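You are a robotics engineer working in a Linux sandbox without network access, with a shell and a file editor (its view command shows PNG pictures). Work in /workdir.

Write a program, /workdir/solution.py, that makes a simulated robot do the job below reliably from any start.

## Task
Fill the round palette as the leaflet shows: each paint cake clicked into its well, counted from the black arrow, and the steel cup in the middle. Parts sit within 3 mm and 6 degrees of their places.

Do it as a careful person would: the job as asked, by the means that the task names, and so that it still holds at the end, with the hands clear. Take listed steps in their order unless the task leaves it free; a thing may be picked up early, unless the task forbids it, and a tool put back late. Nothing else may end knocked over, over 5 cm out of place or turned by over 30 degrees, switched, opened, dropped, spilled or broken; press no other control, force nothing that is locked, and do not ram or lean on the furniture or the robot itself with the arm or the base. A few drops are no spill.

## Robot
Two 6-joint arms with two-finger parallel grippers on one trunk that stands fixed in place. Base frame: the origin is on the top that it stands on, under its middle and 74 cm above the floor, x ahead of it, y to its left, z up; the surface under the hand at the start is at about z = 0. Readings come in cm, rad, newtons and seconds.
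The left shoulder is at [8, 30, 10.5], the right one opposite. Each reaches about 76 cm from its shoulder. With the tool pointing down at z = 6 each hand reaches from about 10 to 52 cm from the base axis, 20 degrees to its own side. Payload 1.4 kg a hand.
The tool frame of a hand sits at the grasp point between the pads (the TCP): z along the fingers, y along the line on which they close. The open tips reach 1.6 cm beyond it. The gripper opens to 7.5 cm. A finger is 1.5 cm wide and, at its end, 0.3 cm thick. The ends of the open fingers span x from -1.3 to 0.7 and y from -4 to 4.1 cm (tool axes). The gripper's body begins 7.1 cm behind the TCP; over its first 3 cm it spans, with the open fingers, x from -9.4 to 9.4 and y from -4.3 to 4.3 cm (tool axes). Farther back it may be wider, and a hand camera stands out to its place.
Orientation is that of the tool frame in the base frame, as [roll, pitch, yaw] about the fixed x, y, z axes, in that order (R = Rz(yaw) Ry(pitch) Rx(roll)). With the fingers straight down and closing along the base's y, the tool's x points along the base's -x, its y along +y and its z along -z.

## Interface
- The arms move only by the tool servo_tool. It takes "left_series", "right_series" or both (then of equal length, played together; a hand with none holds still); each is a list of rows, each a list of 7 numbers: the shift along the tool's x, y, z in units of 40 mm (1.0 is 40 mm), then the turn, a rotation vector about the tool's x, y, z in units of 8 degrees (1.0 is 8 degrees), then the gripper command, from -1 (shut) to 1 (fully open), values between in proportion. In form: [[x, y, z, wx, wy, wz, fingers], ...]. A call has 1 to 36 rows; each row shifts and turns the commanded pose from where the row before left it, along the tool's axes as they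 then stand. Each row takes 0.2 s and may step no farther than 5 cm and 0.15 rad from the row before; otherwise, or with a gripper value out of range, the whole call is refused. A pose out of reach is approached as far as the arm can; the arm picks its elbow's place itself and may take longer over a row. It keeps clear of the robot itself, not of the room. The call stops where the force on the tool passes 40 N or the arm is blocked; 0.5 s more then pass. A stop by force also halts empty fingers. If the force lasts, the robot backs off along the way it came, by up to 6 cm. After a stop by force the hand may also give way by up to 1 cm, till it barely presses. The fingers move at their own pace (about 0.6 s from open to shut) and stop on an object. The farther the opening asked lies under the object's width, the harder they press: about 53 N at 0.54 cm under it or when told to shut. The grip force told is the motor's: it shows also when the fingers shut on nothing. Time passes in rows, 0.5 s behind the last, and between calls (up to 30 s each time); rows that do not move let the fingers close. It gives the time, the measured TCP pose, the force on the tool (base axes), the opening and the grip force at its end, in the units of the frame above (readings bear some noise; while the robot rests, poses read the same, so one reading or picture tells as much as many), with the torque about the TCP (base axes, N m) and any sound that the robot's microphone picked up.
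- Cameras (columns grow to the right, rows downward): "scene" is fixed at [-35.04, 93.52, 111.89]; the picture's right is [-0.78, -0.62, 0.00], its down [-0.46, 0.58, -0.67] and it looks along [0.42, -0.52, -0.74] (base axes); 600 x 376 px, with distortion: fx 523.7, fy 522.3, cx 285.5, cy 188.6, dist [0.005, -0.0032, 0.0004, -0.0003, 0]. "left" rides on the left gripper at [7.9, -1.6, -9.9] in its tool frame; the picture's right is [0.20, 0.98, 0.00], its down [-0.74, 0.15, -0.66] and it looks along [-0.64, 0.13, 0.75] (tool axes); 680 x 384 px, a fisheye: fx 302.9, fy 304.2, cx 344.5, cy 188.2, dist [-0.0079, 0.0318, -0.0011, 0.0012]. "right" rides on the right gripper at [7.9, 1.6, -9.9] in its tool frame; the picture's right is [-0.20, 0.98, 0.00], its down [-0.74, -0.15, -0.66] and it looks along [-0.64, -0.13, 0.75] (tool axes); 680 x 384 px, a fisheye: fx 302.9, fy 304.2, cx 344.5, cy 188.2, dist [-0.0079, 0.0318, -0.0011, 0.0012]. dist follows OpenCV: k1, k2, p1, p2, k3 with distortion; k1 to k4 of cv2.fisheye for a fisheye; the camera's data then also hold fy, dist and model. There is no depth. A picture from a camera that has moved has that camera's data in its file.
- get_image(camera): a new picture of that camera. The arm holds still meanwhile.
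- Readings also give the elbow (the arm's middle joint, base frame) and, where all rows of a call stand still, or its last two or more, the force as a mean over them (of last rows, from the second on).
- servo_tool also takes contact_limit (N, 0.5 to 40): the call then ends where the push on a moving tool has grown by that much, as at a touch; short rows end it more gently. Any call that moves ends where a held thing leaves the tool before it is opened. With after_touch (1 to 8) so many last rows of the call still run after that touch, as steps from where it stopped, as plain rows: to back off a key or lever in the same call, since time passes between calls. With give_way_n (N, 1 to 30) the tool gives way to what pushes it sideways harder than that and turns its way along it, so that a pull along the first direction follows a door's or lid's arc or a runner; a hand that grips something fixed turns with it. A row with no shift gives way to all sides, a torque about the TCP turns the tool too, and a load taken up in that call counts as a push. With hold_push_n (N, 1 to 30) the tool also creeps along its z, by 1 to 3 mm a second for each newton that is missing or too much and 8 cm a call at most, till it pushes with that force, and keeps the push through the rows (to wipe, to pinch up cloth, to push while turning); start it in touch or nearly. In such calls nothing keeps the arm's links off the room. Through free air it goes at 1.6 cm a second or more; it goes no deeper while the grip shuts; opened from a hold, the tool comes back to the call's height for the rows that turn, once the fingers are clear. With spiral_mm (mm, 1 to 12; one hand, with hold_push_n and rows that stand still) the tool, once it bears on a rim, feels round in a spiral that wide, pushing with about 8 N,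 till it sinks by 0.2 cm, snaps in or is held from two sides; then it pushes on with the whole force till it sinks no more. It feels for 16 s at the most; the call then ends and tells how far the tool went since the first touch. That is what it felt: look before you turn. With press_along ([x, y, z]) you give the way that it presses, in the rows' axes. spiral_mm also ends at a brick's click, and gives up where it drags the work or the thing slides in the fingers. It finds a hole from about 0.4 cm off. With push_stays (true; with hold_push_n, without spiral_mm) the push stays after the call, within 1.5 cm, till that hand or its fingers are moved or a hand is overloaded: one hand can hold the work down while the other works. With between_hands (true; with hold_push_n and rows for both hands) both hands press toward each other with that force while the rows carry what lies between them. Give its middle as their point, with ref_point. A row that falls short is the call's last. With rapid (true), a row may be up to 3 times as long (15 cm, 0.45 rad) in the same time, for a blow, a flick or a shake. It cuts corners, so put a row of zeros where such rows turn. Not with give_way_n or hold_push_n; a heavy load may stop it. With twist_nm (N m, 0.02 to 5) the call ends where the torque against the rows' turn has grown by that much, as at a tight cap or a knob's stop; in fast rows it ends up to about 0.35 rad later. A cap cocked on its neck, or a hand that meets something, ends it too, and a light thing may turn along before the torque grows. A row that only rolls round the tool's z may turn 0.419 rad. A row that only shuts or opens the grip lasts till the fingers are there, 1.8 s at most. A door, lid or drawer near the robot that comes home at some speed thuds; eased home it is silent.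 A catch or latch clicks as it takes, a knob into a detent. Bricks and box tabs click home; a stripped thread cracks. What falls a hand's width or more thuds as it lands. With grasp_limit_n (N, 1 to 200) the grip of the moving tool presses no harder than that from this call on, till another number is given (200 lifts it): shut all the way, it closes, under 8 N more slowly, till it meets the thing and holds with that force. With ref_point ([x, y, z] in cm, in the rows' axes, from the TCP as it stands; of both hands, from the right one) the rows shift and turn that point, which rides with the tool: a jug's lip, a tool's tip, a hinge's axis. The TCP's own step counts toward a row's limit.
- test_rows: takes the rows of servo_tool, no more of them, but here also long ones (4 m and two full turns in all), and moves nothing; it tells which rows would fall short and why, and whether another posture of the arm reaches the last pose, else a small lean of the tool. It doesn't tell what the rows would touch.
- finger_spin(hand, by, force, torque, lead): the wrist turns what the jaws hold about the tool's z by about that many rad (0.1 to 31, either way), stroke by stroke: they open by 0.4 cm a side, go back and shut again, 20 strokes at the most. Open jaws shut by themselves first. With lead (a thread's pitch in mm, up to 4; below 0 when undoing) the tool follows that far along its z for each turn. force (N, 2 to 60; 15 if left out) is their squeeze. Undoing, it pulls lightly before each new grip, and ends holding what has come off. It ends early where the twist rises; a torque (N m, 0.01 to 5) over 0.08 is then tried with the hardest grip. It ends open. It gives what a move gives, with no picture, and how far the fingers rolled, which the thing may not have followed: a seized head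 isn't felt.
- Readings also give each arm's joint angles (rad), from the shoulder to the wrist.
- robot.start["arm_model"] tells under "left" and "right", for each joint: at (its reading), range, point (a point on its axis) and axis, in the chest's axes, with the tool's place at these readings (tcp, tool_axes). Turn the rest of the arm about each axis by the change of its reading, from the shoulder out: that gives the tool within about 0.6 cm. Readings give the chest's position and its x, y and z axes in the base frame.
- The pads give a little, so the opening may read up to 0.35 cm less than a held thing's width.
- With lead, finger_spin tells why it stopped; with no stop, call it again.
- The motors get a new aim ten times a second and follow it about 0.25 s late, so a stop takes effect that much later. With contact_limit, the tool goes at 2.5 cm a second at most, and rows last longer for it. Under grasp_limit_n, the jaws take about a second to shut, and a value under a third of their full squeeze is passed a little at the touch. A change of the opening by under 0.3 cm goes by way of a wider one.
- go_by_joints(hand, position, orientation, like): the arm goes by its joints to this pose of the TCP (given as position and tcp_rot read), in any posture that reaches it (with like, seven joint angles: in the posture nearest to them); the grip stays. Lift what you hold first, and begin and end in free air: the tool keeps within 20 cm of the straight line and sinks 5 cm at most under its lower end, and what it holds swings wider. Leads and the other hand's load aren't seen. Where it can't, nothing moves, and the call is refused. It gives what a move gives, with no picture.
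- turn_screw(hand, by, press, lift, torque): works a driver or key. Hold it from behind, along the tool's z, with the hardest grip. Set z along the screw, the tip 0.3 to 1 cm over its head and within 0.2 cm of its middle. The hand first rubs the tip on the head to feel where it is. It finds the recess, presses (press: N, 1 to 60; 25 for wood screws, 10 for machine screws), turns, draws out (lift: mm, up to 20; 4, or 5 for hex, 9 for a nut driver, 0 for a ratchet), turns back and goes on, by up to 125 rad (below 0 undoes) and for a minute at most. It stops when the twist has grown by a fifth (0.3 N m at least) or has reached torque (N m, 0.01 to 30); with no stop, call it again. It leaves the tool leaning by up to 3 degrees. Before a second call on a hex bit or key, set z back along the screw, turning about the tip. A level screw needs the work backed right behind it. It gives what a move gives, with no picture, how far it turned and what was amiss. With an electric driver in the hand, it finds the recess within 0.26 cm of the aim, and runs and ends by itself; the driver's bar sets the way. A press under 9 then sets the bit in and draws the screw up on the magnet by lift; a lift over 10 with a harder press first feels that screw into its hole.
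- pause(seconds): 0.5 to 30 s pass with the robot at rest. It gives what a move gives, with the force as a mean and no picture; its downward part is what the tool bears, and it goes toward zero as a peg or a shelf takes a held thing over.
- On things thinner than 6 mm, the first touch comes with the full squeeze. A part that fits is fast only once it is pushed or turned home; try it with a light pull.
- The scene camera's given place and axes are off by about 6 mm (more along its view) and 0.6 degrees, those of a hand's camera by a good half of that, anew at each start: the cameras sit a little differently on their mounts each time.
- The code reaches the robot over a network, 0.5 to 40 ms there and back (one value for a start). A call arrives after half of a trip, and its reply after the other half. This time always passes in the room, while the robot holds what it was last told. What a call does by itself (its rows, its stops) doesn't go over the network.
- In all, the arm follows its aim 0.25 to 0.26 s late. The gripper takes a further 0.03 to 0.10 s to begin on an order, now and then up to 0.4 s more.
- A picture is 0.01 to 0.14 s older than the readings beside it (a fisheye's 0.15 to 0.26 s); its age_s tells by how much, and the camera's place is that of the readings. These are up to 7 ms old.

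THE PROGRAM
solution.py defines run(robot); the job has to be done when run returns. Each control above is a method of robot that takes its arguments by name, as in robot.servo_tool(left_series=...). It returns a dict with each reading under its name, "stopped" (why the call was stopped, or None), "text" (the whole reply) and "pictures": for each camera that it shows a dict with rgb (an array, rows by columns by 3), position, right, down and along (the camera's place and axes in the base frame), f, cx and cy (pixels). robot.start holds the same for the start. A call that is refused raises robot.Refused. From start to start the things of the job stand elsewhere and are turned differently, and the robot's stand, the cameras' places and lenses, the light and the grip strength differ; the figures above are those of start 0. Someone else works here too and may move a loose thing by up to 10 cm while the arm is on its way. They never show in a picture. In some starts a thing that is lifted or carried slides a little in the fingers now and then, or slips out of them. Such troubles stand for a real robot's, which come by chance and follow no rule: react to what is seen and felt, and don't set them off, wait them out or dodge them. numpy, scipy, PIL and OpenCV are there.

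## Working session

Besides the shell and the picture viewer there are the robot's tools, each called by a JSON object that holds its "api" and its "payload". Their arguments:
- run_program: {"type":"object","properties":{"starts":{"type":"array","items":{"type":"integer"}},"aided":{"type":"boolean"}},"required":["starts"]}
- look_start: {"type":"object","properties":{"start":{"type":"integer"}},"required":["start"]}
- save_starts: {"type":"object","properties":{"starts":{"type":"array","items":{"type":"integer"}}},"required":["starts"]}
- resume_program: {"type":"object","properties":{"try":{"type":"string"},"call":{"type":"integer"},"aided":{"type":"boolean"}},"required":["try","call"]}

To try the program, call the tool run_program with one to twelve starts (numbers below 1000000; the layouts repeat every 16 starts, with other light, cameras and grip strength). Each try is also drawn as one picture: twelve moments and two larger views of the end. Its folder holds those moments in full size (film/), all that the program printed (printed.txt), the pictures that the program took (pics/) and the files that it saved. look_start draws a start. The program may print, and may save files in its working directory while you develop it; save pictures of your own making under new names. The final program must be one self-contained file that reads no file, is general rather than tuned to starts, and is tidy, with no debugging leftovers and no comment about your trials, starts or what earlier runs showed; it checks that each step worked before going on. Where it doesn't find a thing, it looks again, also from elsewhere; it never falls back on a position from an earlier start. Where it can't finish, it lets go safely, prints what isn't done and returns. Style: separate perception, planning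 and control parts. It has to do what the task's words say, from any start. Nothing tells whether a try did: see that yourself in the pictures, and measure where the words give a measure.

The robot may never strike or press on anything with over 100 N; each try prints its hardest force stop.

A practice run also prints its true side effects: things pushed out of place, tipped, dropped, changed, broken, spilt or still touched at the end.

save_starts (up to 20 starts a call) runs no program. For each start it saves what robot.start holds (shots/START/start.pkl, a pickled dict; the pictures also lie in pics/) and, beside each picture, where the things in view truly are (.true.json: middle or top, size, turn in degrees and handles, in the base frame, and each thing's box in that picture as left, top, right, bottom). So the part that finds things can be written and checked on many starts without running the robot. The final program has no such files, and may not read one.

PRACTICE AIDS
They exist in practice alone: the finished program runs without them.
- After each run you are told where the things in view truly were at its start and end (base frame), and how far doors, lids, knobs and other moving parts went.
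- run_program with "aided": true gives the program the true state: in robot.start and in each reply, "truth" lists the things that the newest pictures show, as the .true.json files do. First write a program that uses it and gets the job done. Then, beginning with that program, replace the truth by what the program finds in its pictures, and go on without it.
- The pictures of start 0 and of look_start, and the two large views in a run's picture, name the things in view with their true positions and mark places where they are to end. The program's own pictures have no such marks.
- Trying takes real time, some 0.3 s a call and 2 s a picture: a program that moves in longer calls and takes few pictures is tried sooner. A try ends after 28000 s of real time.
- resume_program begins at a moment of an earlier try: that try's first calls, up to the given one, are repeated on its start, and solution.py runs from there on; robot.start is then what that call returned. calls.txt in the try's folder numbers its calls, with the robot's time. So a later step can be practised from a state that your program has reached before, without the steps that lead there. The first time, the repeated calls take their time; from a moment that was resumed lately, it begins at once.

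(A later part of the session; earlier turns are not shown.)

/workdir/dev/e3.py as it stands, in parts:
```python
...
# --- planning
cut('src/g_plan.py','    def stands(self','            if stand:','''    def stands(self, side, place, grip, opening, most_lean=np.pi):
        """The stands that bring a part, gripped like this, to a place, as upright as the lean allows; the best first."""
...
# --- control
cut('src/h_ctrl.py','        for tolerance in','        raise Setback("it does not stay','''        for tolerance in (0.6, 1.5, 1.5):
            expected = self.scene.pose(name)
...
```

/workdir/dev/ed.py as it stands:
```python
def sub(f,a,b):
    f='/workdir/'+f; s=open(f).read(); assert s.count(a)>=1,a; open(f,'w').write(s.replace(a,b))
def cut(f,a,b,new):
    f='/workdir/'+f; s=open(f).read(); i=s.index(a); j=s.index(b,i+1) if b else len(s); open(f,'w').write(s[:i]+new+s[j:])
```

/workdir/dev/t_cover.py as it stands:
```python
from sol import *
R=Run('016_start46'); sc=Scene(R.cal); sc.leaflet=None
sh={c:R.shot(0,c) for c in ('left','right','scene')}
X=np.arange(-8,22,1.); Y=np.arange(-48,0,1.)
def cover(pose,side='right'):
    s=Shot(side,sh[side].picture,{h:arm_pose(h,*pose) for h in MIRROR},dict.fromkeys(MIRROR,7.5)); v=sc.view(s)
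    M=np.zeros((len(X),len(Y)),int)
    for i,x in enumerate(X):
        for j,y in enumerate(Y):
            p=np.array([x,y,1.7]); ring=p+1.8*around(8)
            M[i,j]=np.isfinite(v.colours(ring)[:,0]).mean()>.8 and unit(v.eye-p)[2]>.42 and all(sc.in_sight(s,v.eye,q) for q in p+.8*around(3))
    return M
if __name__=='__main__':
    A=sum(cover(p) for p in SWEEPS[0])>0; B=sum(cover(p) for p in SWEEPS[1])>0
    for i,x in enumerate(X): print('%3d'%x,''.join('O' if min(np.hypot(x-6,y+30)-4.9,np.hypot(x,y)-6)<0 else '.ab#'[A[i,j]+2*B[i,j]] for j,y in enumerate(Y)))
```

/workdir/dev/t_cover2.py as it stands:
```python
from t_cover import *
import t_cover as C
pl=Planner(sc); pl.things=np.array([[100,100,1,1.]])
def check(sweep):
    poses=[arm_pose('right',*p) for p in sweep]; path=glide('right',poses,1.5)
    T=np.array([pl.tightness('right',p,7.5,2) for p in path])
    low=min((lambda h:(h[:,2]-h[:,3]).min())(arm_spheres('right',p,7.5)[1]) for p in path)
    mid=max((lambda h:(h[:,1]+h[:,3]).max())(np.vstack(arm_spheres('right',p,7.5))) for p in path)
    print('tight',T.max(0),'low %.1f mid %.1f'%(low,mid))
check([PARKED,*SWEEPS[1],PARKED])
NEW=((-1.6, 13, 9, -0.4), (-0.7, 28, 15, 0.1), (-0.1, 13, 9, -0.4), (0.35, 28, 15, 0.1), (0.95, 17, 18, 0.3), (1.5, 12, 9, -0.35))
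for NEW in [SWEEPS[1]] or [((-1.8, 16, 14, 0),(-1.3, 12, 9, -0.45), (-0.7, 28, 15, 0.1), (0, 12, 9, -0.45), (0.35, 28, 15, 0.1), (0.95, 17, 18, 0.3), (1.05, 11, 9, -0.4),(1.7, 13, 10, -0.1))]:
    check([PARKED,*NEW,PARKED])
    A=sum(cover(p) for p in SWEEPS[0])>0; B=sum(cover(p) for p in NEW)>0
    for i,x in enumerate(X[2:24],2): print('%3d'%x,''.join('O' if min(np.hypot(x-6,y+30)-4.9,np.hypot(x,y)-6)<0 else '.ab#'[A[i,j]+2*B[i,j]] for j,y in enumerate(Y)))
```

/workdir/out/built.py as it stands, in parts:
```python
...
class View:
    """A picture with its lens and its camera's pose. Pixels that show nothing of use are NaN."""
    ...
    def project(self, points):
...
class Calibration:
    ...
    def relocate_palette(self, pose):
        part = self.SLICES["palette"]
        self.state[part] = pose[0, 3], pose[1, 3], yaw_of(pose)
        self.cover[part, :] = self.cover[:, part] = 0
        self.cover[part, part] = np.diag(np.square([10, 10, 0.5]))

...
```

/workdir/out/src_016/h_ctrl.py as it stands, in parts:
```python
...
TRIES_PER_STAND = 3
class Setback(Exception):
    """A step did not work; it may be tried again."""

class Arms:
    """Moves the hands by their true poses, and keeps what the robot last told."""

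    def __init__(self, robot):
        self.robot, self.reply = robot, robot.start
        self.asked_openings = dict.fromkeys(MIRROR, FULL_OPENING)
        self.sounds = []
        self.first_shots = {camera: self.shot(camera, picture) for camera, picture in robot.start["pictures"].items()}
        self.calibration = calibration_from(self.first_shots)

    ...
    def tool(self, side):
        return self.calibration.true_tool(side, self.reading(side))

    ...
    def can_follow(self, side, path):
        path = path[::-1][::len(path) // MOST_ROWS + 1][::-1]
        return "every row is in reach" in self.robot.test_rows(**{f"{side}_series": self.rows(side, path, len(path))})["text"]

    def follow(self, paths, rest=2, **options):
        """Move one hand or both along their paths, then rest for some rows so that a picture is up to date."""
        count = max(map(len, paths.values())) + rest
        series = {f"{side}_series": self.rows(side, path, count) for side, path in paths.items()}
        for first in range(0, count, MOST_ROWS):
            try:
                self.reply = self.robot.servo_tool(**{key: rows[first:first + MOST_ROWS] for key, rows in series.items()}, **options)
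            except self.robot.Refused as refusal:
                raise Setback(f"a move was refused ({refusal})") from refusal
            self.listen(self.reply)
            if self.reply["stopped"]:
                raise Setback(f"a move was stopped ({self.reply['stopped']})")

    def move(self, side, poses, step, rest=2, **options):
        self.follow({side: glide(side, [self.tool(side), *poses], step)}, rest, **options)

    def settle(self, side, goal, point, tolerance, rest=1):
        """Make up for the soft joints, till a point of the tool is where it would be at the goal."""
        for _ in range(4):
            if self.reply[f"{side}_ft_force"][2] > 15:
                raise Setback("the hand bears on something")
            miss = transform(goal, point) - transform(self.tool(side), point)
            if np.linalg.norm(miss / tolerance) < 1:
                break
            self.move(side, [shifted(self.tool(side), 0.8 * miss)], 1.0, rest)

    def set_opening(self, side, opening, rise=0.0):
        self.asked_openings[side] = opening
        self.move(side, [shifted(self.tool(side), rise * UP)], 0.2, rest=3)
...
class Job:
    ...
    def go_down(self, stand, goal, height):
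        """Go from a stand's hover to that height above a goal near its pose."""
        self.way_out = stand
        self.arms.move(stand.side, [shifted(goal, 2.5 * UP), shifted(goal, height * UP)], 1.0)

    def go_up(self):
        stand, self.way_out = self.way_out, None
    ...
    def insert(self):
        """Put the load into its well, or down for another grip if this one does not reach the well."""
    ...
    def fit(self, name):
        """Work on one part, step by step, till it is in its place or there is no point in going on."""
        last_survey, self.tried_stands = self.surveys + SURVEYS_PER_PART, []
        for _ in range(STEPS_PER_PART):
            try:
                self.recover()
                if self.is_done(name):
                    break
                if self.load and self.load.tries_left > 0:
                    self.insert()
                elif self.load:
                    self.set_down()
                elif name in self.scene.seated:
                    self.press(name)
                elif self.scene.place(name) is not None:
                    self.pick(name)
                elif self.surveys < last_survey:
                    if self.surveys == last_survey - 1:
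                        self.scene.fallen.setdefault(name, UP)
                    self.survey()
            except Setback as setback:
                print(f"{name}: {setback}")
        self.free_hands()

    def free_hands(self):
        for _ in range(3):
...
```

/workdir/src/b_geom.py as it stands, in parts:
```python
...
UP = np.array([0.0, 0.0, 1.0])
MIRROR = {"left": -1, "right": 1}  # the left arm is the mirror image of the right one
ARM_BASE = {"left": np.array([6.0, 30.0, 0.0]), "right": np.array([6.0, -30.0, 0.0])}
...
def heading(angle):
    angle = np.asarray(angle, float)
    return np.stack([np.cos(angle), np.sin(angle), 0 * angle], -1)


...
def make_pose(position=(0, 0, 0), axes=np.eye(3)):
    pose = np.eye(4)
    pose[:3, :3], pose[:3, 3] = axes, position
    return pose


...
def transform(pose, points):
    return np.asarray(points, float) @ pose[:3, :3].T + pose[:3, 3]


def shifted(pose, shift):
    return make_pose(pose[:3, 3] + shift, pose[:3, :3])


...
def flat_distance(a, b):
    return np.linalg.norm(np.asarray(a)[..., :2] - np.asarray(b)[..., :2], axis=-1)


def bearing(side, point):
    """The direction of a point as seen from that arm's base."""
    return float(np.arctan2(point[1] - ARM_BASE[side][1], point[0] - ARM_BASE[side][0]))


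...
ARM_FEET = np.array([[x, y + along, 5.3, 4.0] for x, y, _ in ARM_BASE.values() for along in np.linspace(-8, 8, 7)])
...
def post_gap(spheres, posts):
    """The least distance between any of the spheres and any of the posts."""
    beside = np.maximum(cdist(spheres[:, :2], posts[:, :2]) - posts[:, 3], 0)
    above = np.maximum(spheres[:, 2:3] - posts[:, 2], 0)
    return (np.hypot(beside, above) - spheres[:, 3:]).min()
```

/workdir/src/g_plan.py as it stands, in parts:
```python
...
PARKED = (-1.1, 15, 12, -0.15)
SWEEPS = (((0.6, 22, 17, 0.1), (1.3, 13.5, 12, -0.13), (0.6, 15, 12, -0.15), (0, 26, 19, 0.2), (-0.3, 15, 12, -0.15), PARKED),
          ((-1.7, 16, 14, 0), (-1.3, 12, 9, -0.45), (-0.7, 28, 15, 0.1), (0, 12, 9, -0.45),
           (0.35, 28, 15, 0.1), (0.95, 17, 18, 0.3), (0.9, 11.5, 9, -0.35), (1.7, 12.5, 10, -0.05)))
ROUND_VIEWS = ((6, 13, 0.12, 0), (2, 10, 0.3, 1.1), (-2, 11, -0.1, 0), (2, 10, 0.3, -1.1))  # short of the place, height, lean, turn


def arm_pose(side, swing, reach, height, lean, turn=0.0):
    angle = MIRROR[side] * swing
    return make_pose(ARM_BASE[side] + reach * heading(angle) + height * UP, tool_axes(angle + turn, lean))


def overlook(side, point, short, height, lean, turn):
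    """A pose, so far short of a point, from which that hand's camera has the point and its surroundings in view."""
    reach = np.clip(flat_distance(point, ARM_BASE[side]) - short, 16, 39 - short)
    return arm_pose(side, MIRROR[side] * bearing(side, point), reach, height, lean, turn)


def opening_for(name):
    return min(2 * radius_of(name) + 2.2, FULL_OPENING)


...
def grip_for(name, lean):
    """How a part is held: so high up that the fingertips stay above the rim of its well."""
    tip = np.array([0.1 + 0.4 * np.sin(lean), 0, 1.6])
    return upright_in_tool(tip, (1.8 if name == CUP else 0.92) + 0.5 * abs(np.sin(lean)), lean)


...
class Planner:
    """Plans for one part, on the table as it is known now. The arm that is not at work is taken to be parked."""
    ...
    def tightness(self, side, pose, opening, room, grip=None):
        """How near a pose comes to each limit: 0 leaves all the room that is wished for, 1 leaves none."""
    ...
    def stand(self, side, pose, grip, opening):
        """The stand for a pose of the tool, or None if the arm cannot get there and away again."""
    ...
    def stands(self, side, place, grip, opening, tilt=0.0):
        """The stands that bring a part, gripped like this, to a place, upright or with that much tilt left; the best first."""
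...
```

```bash
cd /workdir && python - <<'E'
import sys; sys.path.insert(0,'dev')
from ed import *
f='src/h_ctrl.py'
sub(f,'''class Arms:
''','''class Blocked(Setback):
    """A hand did not get to where it was sent."""


class Arms:
''')
sub(f,'''raise Setback(f"a move was stopped''','''raise Blocked(f"a move was stopped''')
sub(f,'''            if np.linalg.norm(miss / tolerance) < 1:
                break
            self.move(side, [shifted(self.tool(side), 0.8 * miss)], 1.0, rest)
''','''            if np.linalg.norm(miss / tolerance) < 1:
                return
            self.move(side, [shifted(self.tool(side), 0.8 * miss)], 1.0, rest)
        if np.linalg.norm(transform(goal, point) - transform(self.tool(side), point)) > 0.6:
            raise Blocked("the hand does not get to its place")
''')
sub(f,'''        self.way_out = stand
        self.arms.move(''','''        self.way_out = stand
        if not self.arms.can_follow(stand.side, [goal]):
            raise Blocked("the hand cannot go down there")
        self.arms.move(''')
sub(f,'''                print(f"{name}: {setback}")
''','''                print(f"{name}: {setback}")
                if isinstance(setback, Blocked) and self.way_out:
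                    self.tried_stands += [self.way_out] * TRIES_PER_STAND
''')
cut('src/g_plan.py','    reach = np.clip(flat_distance(point, ARM_BASE[side]) - short','def opening_for','''    reach = min(flat_distance(point, ARM_BASE[side]), 39) - short
    crouch = np.clip(16 - reach, 0, 10) / 10  # close to its base, the arm looks back instead of drawing in any farther
    height, lean = height + crouch * (9 - height), lean + crouch * (-0.4 - lean)
    return arm_pose(side, MIRROR[side] * bearing(side, point), max(reach, 16 - 2 * crouch), height, lean, turn)


''')
E
cat > /tmp/x.py <<'E'
import sys; sys.path.insert(0,'/workdir/dev')
from t_cover import *
pl=Planner(sc); pl.things=np.array([[100,100,1,1.]])
for a in (-1,0,1.2):
  for r in (7,10,13,16,19,22,30):
    p=ARM_BASE['right']+r*heading(a)+UP; o=[]
    for v in ROUND_VIEWS:
        t=overlook('right',p,*v); V=View(sh['right'].picture,t@sc.calibration.mounts['right'])
        o.append('%.2f %s'%(pl.tightness('right',t,7.5,2).max(),V.project(p).astype(int)))
    print(a,r,*o,sep=' | ')
E
python /tmp/x.py
```

```text
-1 | 7 | 0.36 [336  44] | 0.00 [438  85] | 0.21 [332  25] | 0.05 [261 118]
-1 | 10 | 0.36 [345  87] | 0.00 [405  90] | 0.04 [337  48] | 0.00 [291 111]
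-1 | 13 | 0.29 [352 121] | 0.00 [372  86] | 0.00 [342  69] | 0.00 [319  96]
-1 | 16 | 0.06 [355 130] | 0.00 [337  80] | 0.00 [343  75] | 0.00 [348  78]
-1 | 19 | 0.00 [356 131] | 0.00 [314  76] | 0.00 [343  75] | 0.00 [368  66]
-1 | 22 | 0.00 [357 125] | 0.00 [314  76] | 0.00 [343  75] | 0.00 [368  66]
-1 | 30 | 0.00 [357 125] | 0.00 [314  76] | 0.38 [343  75] | 0.00 [368  66]
0 | 7 | 0.36 [336  44] | 0.00 [438  85] | 0.21 [332  25] | 0.00 [261 118]
0 | 10 | 0.36 [345  87] | 0.00 [405  90] | 0.04 [337  48] | 0.00 [291 111]
0 | 13 | 0.29 [352 121] | 0.00 [372  86] | 0.00 [342  69] | 0.00 [319  96]
0 | 16 | 0.06 [355 130] | 0.00 [337  80] | 0.00 [343  75] | 0.00 [348  78]
0 | 19 | 0.00 [356 131] | 0.00 [314  76] | 0.00 [343  75] | 0.00 [368  66]
0 | 22 | 0.00 [357 125] | 0.00 [314  76] | 0.00 [343  75] | 0.00 [368  66]
0 | 30 | 0.00 [357 125] | 0.00 [314  76] | 0.38 [343  75] | 0.00 [368  66]
1.2 | 7 | 0.36 [336  44] | 0.09 [438  85] | 0.21 [332  25] | 0.00 [261 118]
1.2 | 10 | 0.36 [345  87] | 0.00 [405  90] | 0.04 [337  48] | 0.00 [291 111]
1.2 | 13 | 0.29 [352 121] | 0.00 [372  86] | 0.00 [342  69] | 0.00 [319  96]
1.2 | 16 | 0.06 [355 130] | 0.00 [337  80] | 0.00 [343  75] | 0.00 [348  78]
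1.2 | 19 | 0.00 [356 131] | 0.00 [314  76] | 0.00 [343  75] | 0.00 [368  66]
1.2 | 22 | 0.00 [357 125] | 0.00 [314  76] | 0.00 [343  75] | 0.00 [368  66]
1.2 | 30 | 0.00 [357 125] | 0.00 [314  76] | 0.38 [343  75] | 0.00 [368  66]
```

```bash
cd /workdir && python - <<'E'
import sys; sys.path.insert(0,'dev')
from ed import *
cut('src/g_plan.py','          ((-1.7, 16, 14, 0), (-1.3','ROUND_VIEWS','''          ((-1.6, 16, 14, 0), (-0.7, 28, 15, 0.1), (0, 12, 9, -0.45), (0.35, 28, 15, 0.1), (0.95, 17, 18, 0.3), (1.7, 13, 10, -0.1)))
''')
E
cat > /tmp/x.py <<'E'
import sys; sys.path.insert(0,'/workdir/dev')
exec(open('/workdir/dev/t_cover2.py').read().split('check([PARKED')[0])
check(SWEEPS[0]); check([PARKED,*SWEEPS[1],PARKED])
A=sum(cover(p) for s in SWEEPS for p in s)>0
sc.calibration.relocate_palette(make_pose([31.5,0,0]))
pl=Planner(sc,'blue')
for i,x in enumerate(X):
    if -4<=x<=14: 
        row=''
        for j,y in enumerate(Y):
            p=np.array([x,y,0])
            if post_gap(np.array([[*p,0]]),ARM_FEET)<=0 or np.hypot(x,y)<5.5: row+='O'; continue
            c=min([s.cost for side in MIRROR for lean in (0,-.3,-.6,.45,.75) for s in pl.stands(side,p,grip_for('blue',lean),4.8)],default=None)
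            row+='.' if c is None else '?' if not A[i,j] else str(min(int(c),9))
        print('%3d'%x,row)
E
time python /tmp/x.py
```

```text
tight [0.29 0.08 0.   0.   0.   0.  ] low 10.4 mid -1.0
tight [0.5  0.38 0.   0.   0.   0.  ] low 7.5 mid -0.9
 -4 0000000000????????????????0000000000000000123OOO
 -3 0000000000????????????????000000000000000012OOOO
 -2 0000000000????????????????00000000000000001OOOOO
 -1 000000000?????????????????10000000000000001OOOOO
  0 000000000????....?......??21100000000000001OOOOO
  1 000000001?................53210000000000012OOOOO
  2 00000011..O.......O.......O.321100000000012OOOOO
  3 0000001.OOOOOOOOOOOOOOOOOOOOO.21000000000112OOOO
  4 000001.OOOOOOOOOOOOOOOOOOOOOOO.22000000000112OOO
  5 000001.OOOOOOOOOOOOOOOOOOOOOOO.320000000000111OO
  6 000001OOOOOOOOOOOOOOOOOOOOOOOOO21000000000001122
  7 000002.OOOOOOOOOOOOOOOOOOOOOOO.10000000000000111
  8 000001.OOOOOOOOOOOOOOOOOOOOOOO.10000000000000011
  9 0000013.OOOOOOOOOOOOOOOOOOOOO.100000000000000000
 10 00000013..O.......O.......O.31100000000000000000
 11 00000001235...............3210000000000000000000
 12 0000000011233......64322111000000000000000000000
 13 000000000011223444322110000000000000000000000000
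 14 000000000001111111110000000000000000000000000000
real	0m56.272s
user	0m56.232s
sys	0m0.122s
```

```bash
cd /workdir && python - <<'E'
import sys; sys.path.insert(0,'dev')
from ed import *
cut('src/g_plan.py','SWEEPS = ','ROUND_VIEWS','''SWEEPS = (((0.6, 22, 17, 0.1), (1.3, 13.5, 12, -0.13), (0.6, 15, 12, -0.15), (0, 26, 19, 0.2),
           (-0.3, 15, 12, -0.15), PARKED),
          ((-1.6, 16, 14, 0), (-1.5, 15, 9, -0.45), (-0.7, 28, 15, 0.1), (0, 12, 9, -0.45),
           (0.35, 28, 15, 0.1), (0.95, 17, 18, 0.3), (1.7, 13, 10, -0.1)))
''')
E
cat > /tmp/x.py <<'E'
import sys; sys.path.insert(0,'/workdir/dev')
exec(open('/workdir/dev/t_cover2.py').read().split('check([PARKED')[0])
check([PARKED,*SWEEPS[1],PARKED])
A=sum(cover(p) for s in SWEEPS for p in s)>0
for i,x in enumerate(X[4:11],4): print('%3d'%x,''.join('.#'[int(a)] for a in A[i]))
E
python /tmp/x.py; cat src/*.py | awk 'length>120' | wc -l;  cat src/*.py | awk 'length>130' | wc -l; python -c "import black" ; python -c "import pyflakes; print('pyflakes')"; python -c "import pycodestyle"; grep -v "   pal" runs/017_start101/out.txt | awk '$1>=298 && $1<=335' | cut -c1-150
```

```text
tight [0.56 0.38 0.   0.   0.   0.  ] low 7.5 mid -0.9
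 -4 ###############...........####################..
 -3 ##############............###################...
 -2 ##############............##################....
 -1 ##############............##################....
  0 ##############............##################....
  1 #############.............##################....
  2 #############.............##################....
60
16
298 == insert white t 418.8
300   stand left lean 0.15 turn 0.00 cost 0.00 [0.  0.  6.5] err [ 0.11 -0.01  0.29]
301   fit white [0.29 0.04 2.46] [-0.15  0.   -0.99] 39 0.85 True
301   rel [0.1  0.03 6.92]
303   fit white [0.31 0.05 2.44] [-0.16  0.   -0.99] 38 1.00 True
303   rel [0.03 0.15 0.99]
307    call left t 430.2 12 F [-0.1, 0.0, 11.1] w 2.43 []
309   fit white [0.3  0.07 2.43] [-0.16  0.   -0.99] 38 0.76 True
309   rel [-0.1   0.05  0.45]
309 !! SETBACK it did not enter its well
310 == insert white t 433.9
312   stand left lean 0.16 turn 0.00 cost 0.00 [0.  0.  6.5] err [ 0.03 -0.02  0.01]
313   fit white [0.3  0.07 2.44] [-0.16  0.   -0.99] 38 0.89 True
313   rel [0.07 0.07 6.53]
315   fit white [0.32 0.07 2.43] [-0.16  0.   -0.99] 38 0.95 True
315   rel [-0.29  0.18  0.82]
317    call left t 441.4 12 F [4.3, -3.5, 13.1] w 2.43 []
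319   fit white [0.3  0.06 2.43] [-0.16  0.   -0.99] 38 0.50 True
319   rel [ 0.14 -0.12 -0.12]
322   fit white [38.37 -1.42  1.25] [0. 0. 1.] 62 0.77 True
322 == press white t 446.6
325   stand right lean 0.15 turn -0.20 cost 0.04 [0.  0.  6.5] err [ 0.32 -0.06  0.4 ]
330    call right t 464.3 12 F [-1.9, -2.3, 13.0] w 0.0 ['heard: snap']
334   fit white [38.38 -1.41  1.41] [-0. -0.  1.] 62 0.77 True
334 == pick cup t 469.9 [ 35.46 -42.44   0.3 ]Traceback (most recent call last):
  File "<string>", line 1, in <module>
    import black
ModuleNotFoundError: No module named 'black'
Traceback (most recent call last):
  File "<string>", line 1, in <module>
    import pyflakes; print('pyflakes')
    ^^^^^^^^^^^^^^^
ModuleNotFoundError: No module named 'pyflakes'
Traceback (most recent call last):
  File "<string>", line 1, in <module>
    import pycodestyle
ModuleNotFoundError: No module named 'pycodestyle'
```

```bash
cd /workdir && grep -n '.\{121,\}' src/*.py | sed 's|src/||'
```

```text
b_geom.py:131:    points = ARM_BASE[side] + np.cumsum([swing @ SHOULDER, UPPER_ARM * upper[:, 2], fore @ FOREARM, WRIST * hand[:, 2]], 0)
b_geom.py:151:                     np.pi / 2 - sign * np.arcsin(np.clip(local[1, 2], -1, 1)), sign * np.arctan2(local[1, 0], local[1, 1])])
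b_geom.py:188:    hand = np.vstack([[*forearm, 4.0], [*wrist + 6 * ahead, 4.0], moved_spheres(tool, hand_spheres(side, round(opening, 1)))])
c_view.py:197:        pose = displaced(pose, -np.linalg.solve(weighted @ slope + pull, weighted @ miss + pull @ difference(pose, expected)))
c_view.py:202:    x, y = np.meshgrid(np.arange(corner[0], far_corner[0], cell), np.arange(corner[1], far_corner[1], cell), indexing="ij")
c_view.py:259:ARROW_EDGE = np.vstack([line_contour(a, b, 10, unit(np.cross(b - a, UP))) for a, b in zip(ARROW, np.roll(ARROW, -1, 0))])
c_view.py:307:    return int(shaped and black) + sum(paint == name for paint, name in zip(paint_of(view.colours(transform(pose, tops))), cakes))
c_view.py:319:        seated = [cylinder(fit.pose @ make_pose(seat_of(name) + 0.6 * UP), radius_of(name), height_of(name) - 0.6) for name in filled]
c_view.py:330:        pose = fit_contours(view, pose, plate_outline(view, pose), off_the_table, max(reach * scale, 2), guess, spread).pose
c_view.py:333:    return max(turns, key=lambda turned: np.nansum(contour_contrast(view, image, turned, marks, max(0.13 * scale, 1), 0.15)))
c_view.py:337:    """The best fit of the palette, where it is expected or else within a stretch of the table, and whether its turn showed."""
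c_view.py:344:        best = max(best, fit_palette(view, image, guess, filled, loose), key=lambda found: found[0].matched - 0.25 * found[0].seen)
d_parts.py:39:    return np.nan_to_num(darkness * (1.6 * np.nansum(votes, 1) / np.maximum(np.isfinite(votes).sum(1), 0.75 * count) - 0.6))
d_parts.py:58:    taken = {height: np.isfinite(top[:, 0]) & (np.abs(greenness(top) - 0.2) > 0.1) | (colourfulness(top) > 0.3) for height, top in tops.items()}
d_parts.py:70:            found[name].append(Sighting(scores.max() * (0.4 if doubtful else 1), place, np.linalg.norm(place - view.eye)))
d_parts.py:109:    """The pose, shifted by up to reach across the line of sight and a little along it, where its contour meets most edges."""
d_partt.py:61:    patch = np.log(view.colours(transform(facing, step * table_grid((-size, -size), (size + 1, size + 1), 0, 1.0))) + 30)
d_partt.py:63:    windows = np.lib.stride_tricks.sliding_window_view(edge_field(patch, 0.035), (2, 2 * MASK_REACH + 1, 2 * MASK_REACH + 1))[0]
d_partt.py:68:    cells = np.clip(np.round(transform(invert(facing), middles)[:, :2] / step), -MASK_SHIFT, MASK_SHIFT).astype(int) + MASK_SHIFT
d_partt.py:73:    """The best match of a part's outline near a place, in all views together: score, place and axis (either way round)."""
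d_partt.py:77:    scores -= 0.02 * (np.abs(np.sin(2 * tilts)) > 0.1) + 0.04 * (places[:, 2:] - rest_height(name, tilts) - place[2]) ** 2
d_partt.py:83:    """For each place, the share of the picture around a part's middle that could be that part; NaN if it is not in view."""
d_partt.py:85:    rgb = view.colours(np.hstack([middles[:, None] + 0.45 * radius_of(name) * around(6), places[:, None] + 0.9 * radius_of(name) * around(12)]))
d_partt.py:89:    return np.where(np.isfinite(rgb[:, 0, 0]) & (unit(view.eye - middles)[:, 2] > 0.4), fitting.mean(1) * on_ground, np.nan)
d_partt.py:93:    """The colours of a cake's side at one height and of one of its ends, as far as they face the camera and are in view."""
d_partt.py:106:    """Above zero if the cup's bright rim shows at the end that its pose says, below zero if at the other end; at most 0.3."""
d_sheet.py:7:    """For places (x, y, yaw of the lower edge's middle): how well paper lies inside the sheet's border, and table outside."""
d_sheet.py:35:    outside = [z * np.sin(LEAFLET_LEAN) - x * np.cos(LEAFLET_LEAN), x - LEAFLET_DEPTH, abs(y) - LEAFLET_WIDTH / 2, z - LEAFLET_HEIGHT]
e_cal.py:18:        self.cover = np.diag(np.square([0.025, 0.015, 0.015, 0.03, 0.03, 0.035] * 2 + [0.8] * 3 + [0.011] * 3 + [50, 50, 3]))
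e_cal.py:50:        noise = np.diag(np.square([0.25, 0.25, 0.6, 0.03, 0.03, 0.015] if name == "scene" else [0.22] * 3 + [0.007] * 3))
f_scene.py:129:                       if all(flat_distance(s.place, place) > radius for place, radius in taken + dark * (name == "black"))
f_scene.py:173:        """Whether a place is clear of the leaflet and of other parts, but for the white cake: any upturned cake looks like that."""
f_scene.py:179:        """The poses within a stretch of the table at which a part's outline fits, the best first: score, pose and views."""
f_scene.py:223:            fit = fit_part(view, load.name, load.pose @ make_pose(-slide * UP), [0.05, 0.03, 0.1 + slide, 0.005, 0.005, 0.005], 0.5)
f_scene.py:233:        return pose is not None and np.linalg.norm(np.cross(pose[:3, 3] - seat[:3, 3], unit(self.view(shot).eye - seat[:3, 3]))) < 0.25
g_plan.py:19:ROUND_VIEWS = ((6, 13, 0.12, 0), (2, 10, 0.3, 1.1), (-2, 11, -0.1, 0), (2, 10, 0.3, -1.1))  # short of the place, height, lean, turn
g_plan.py:44:    """The pose, in a leaning tool's frame, of an upright part whose underside lies that far below a point of the tool."""
g_plan.py:77:        path += [swing(first + share * (last - first)) @ displaced(start, share * change) for share in np.arange(1, count + 1) / count]
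g_plan.py:100:        self.things = np.array([[*scene.palette[:2, 3], PLATE_TOP, PLATE_RADIUS]]  # upright cylinders: x, y, top, radius
g_plan.py:101:                               + [[*place + height_of(other) * UP, radius_of(other)] for other, place in places.items() if place is not None])
g_plan.py:126:        inward = np.sign(MIDDLE_REACH - flat_distance(pose[:3, 3], ARM_BASE[side])) * heading(bearing(side, pose[:3, 3]))
g_plan.py:134:        """The stands that bring a part, gripped like this, to a place, upright or with that much tilt left; the best first."""
g_plan.py:154:        return {(side, lean): min((stand.cost for stand in self.seat_stands(side, grip_for(self.name, lean))), default=np.inf)
g_plan.py:167:        awkward = np.maximum([5 - free, (reaches.max(0) - 40) / 2, 16 - reaches.min(0), 16 - flat_distance(spots, MAST[0]),
g_plan.py:172:        """Stands that set the part down, spot by spot: upright, or tilted so that it tips upright, or else onto its side."""
g_plan.py:176:                yield from [stand for stand in self.stands(side, spot, grip, opening_for(self.name), tilt) if stand.cost < 2 + 2 * abs(lean)][:3]
g_plan.py:179:        """The stands for picking up a part that has tumbled; best those from which it can be turned farthest toward upright."""
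g_plan.py:189:                stand.cost += 0.3 * turn ** 2 + 3 * askew ** 2 + lean ** 2 + 4 * max(abs(lean_of(stand.grip) - 0.1) - 0.7, 0)
h_ctrl.py:33:        return make_pose(self.reply[f"{side}_position"], Rotation.from_euler("xyz", self.reply[f"{side}_tcp_rot"]).as_matrix())
h_ctrl.py:42:        return Shot(camera, picture, {side: self.reading(side) for side in MIRROR}, {side: self.opening(side) for side in MIRROR})
h_ctrl.py:66:        return "every row is in reach" in self.robot.test_rows(**{f"{side}_series": self.rows(side, path, len(path))})["text"]
h_ctrl.py:74:                self.reply = self.robot.servo_tool(**{key: rows[first:first + MOST_ROWS] for key, rows in series.items()}, **options)
h_ctrl.py:137:        """Go to the hover of the first stand that the robot can take and has not tried too often. Gives that stand, or None."""
h_ctrl.py:160:            self.arms.move(stand.side, [shifted(tool, np.clip(stand.hover[2, 3] - tool[2, 3], 0, 2.5) * UP), stand.hover], 1.2)
h_ctrl.py:210:        """The pose of a part's seat as the hand's camera shows it now, or None if the hand had to look from elsewhere."""
h_ctrl.py:237:        """Go above a loose part, and plan anew if it lies off its place. Gives the stand, aimed at the part, and the part's pose."""
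h_ctrl.py:246:            part = self.scene.see_closely(shot, name, expected, 1.0) if fallen else self.scene.see_from_above(shot, name, expected[:3, 3])
h_ctrl.py:251:            if flat_distance(part[:3, 3], expected[:3, 3]) < tolerance and angle_between(part[:3, 2], expected[:3, 2]) < 0.25:
h_ctrl.py:270:        self.load = Load(name, side, upright_in_tool(held[:3, 3] * [1, 0, 1], 0, lean_of(held)), TRIES_PER_GRIP * is_upright(part))
h_ctrl.py:276:        """From a stand's hover, bring the load or the shut fingers that high above their place. Tells whether they are there."""
```

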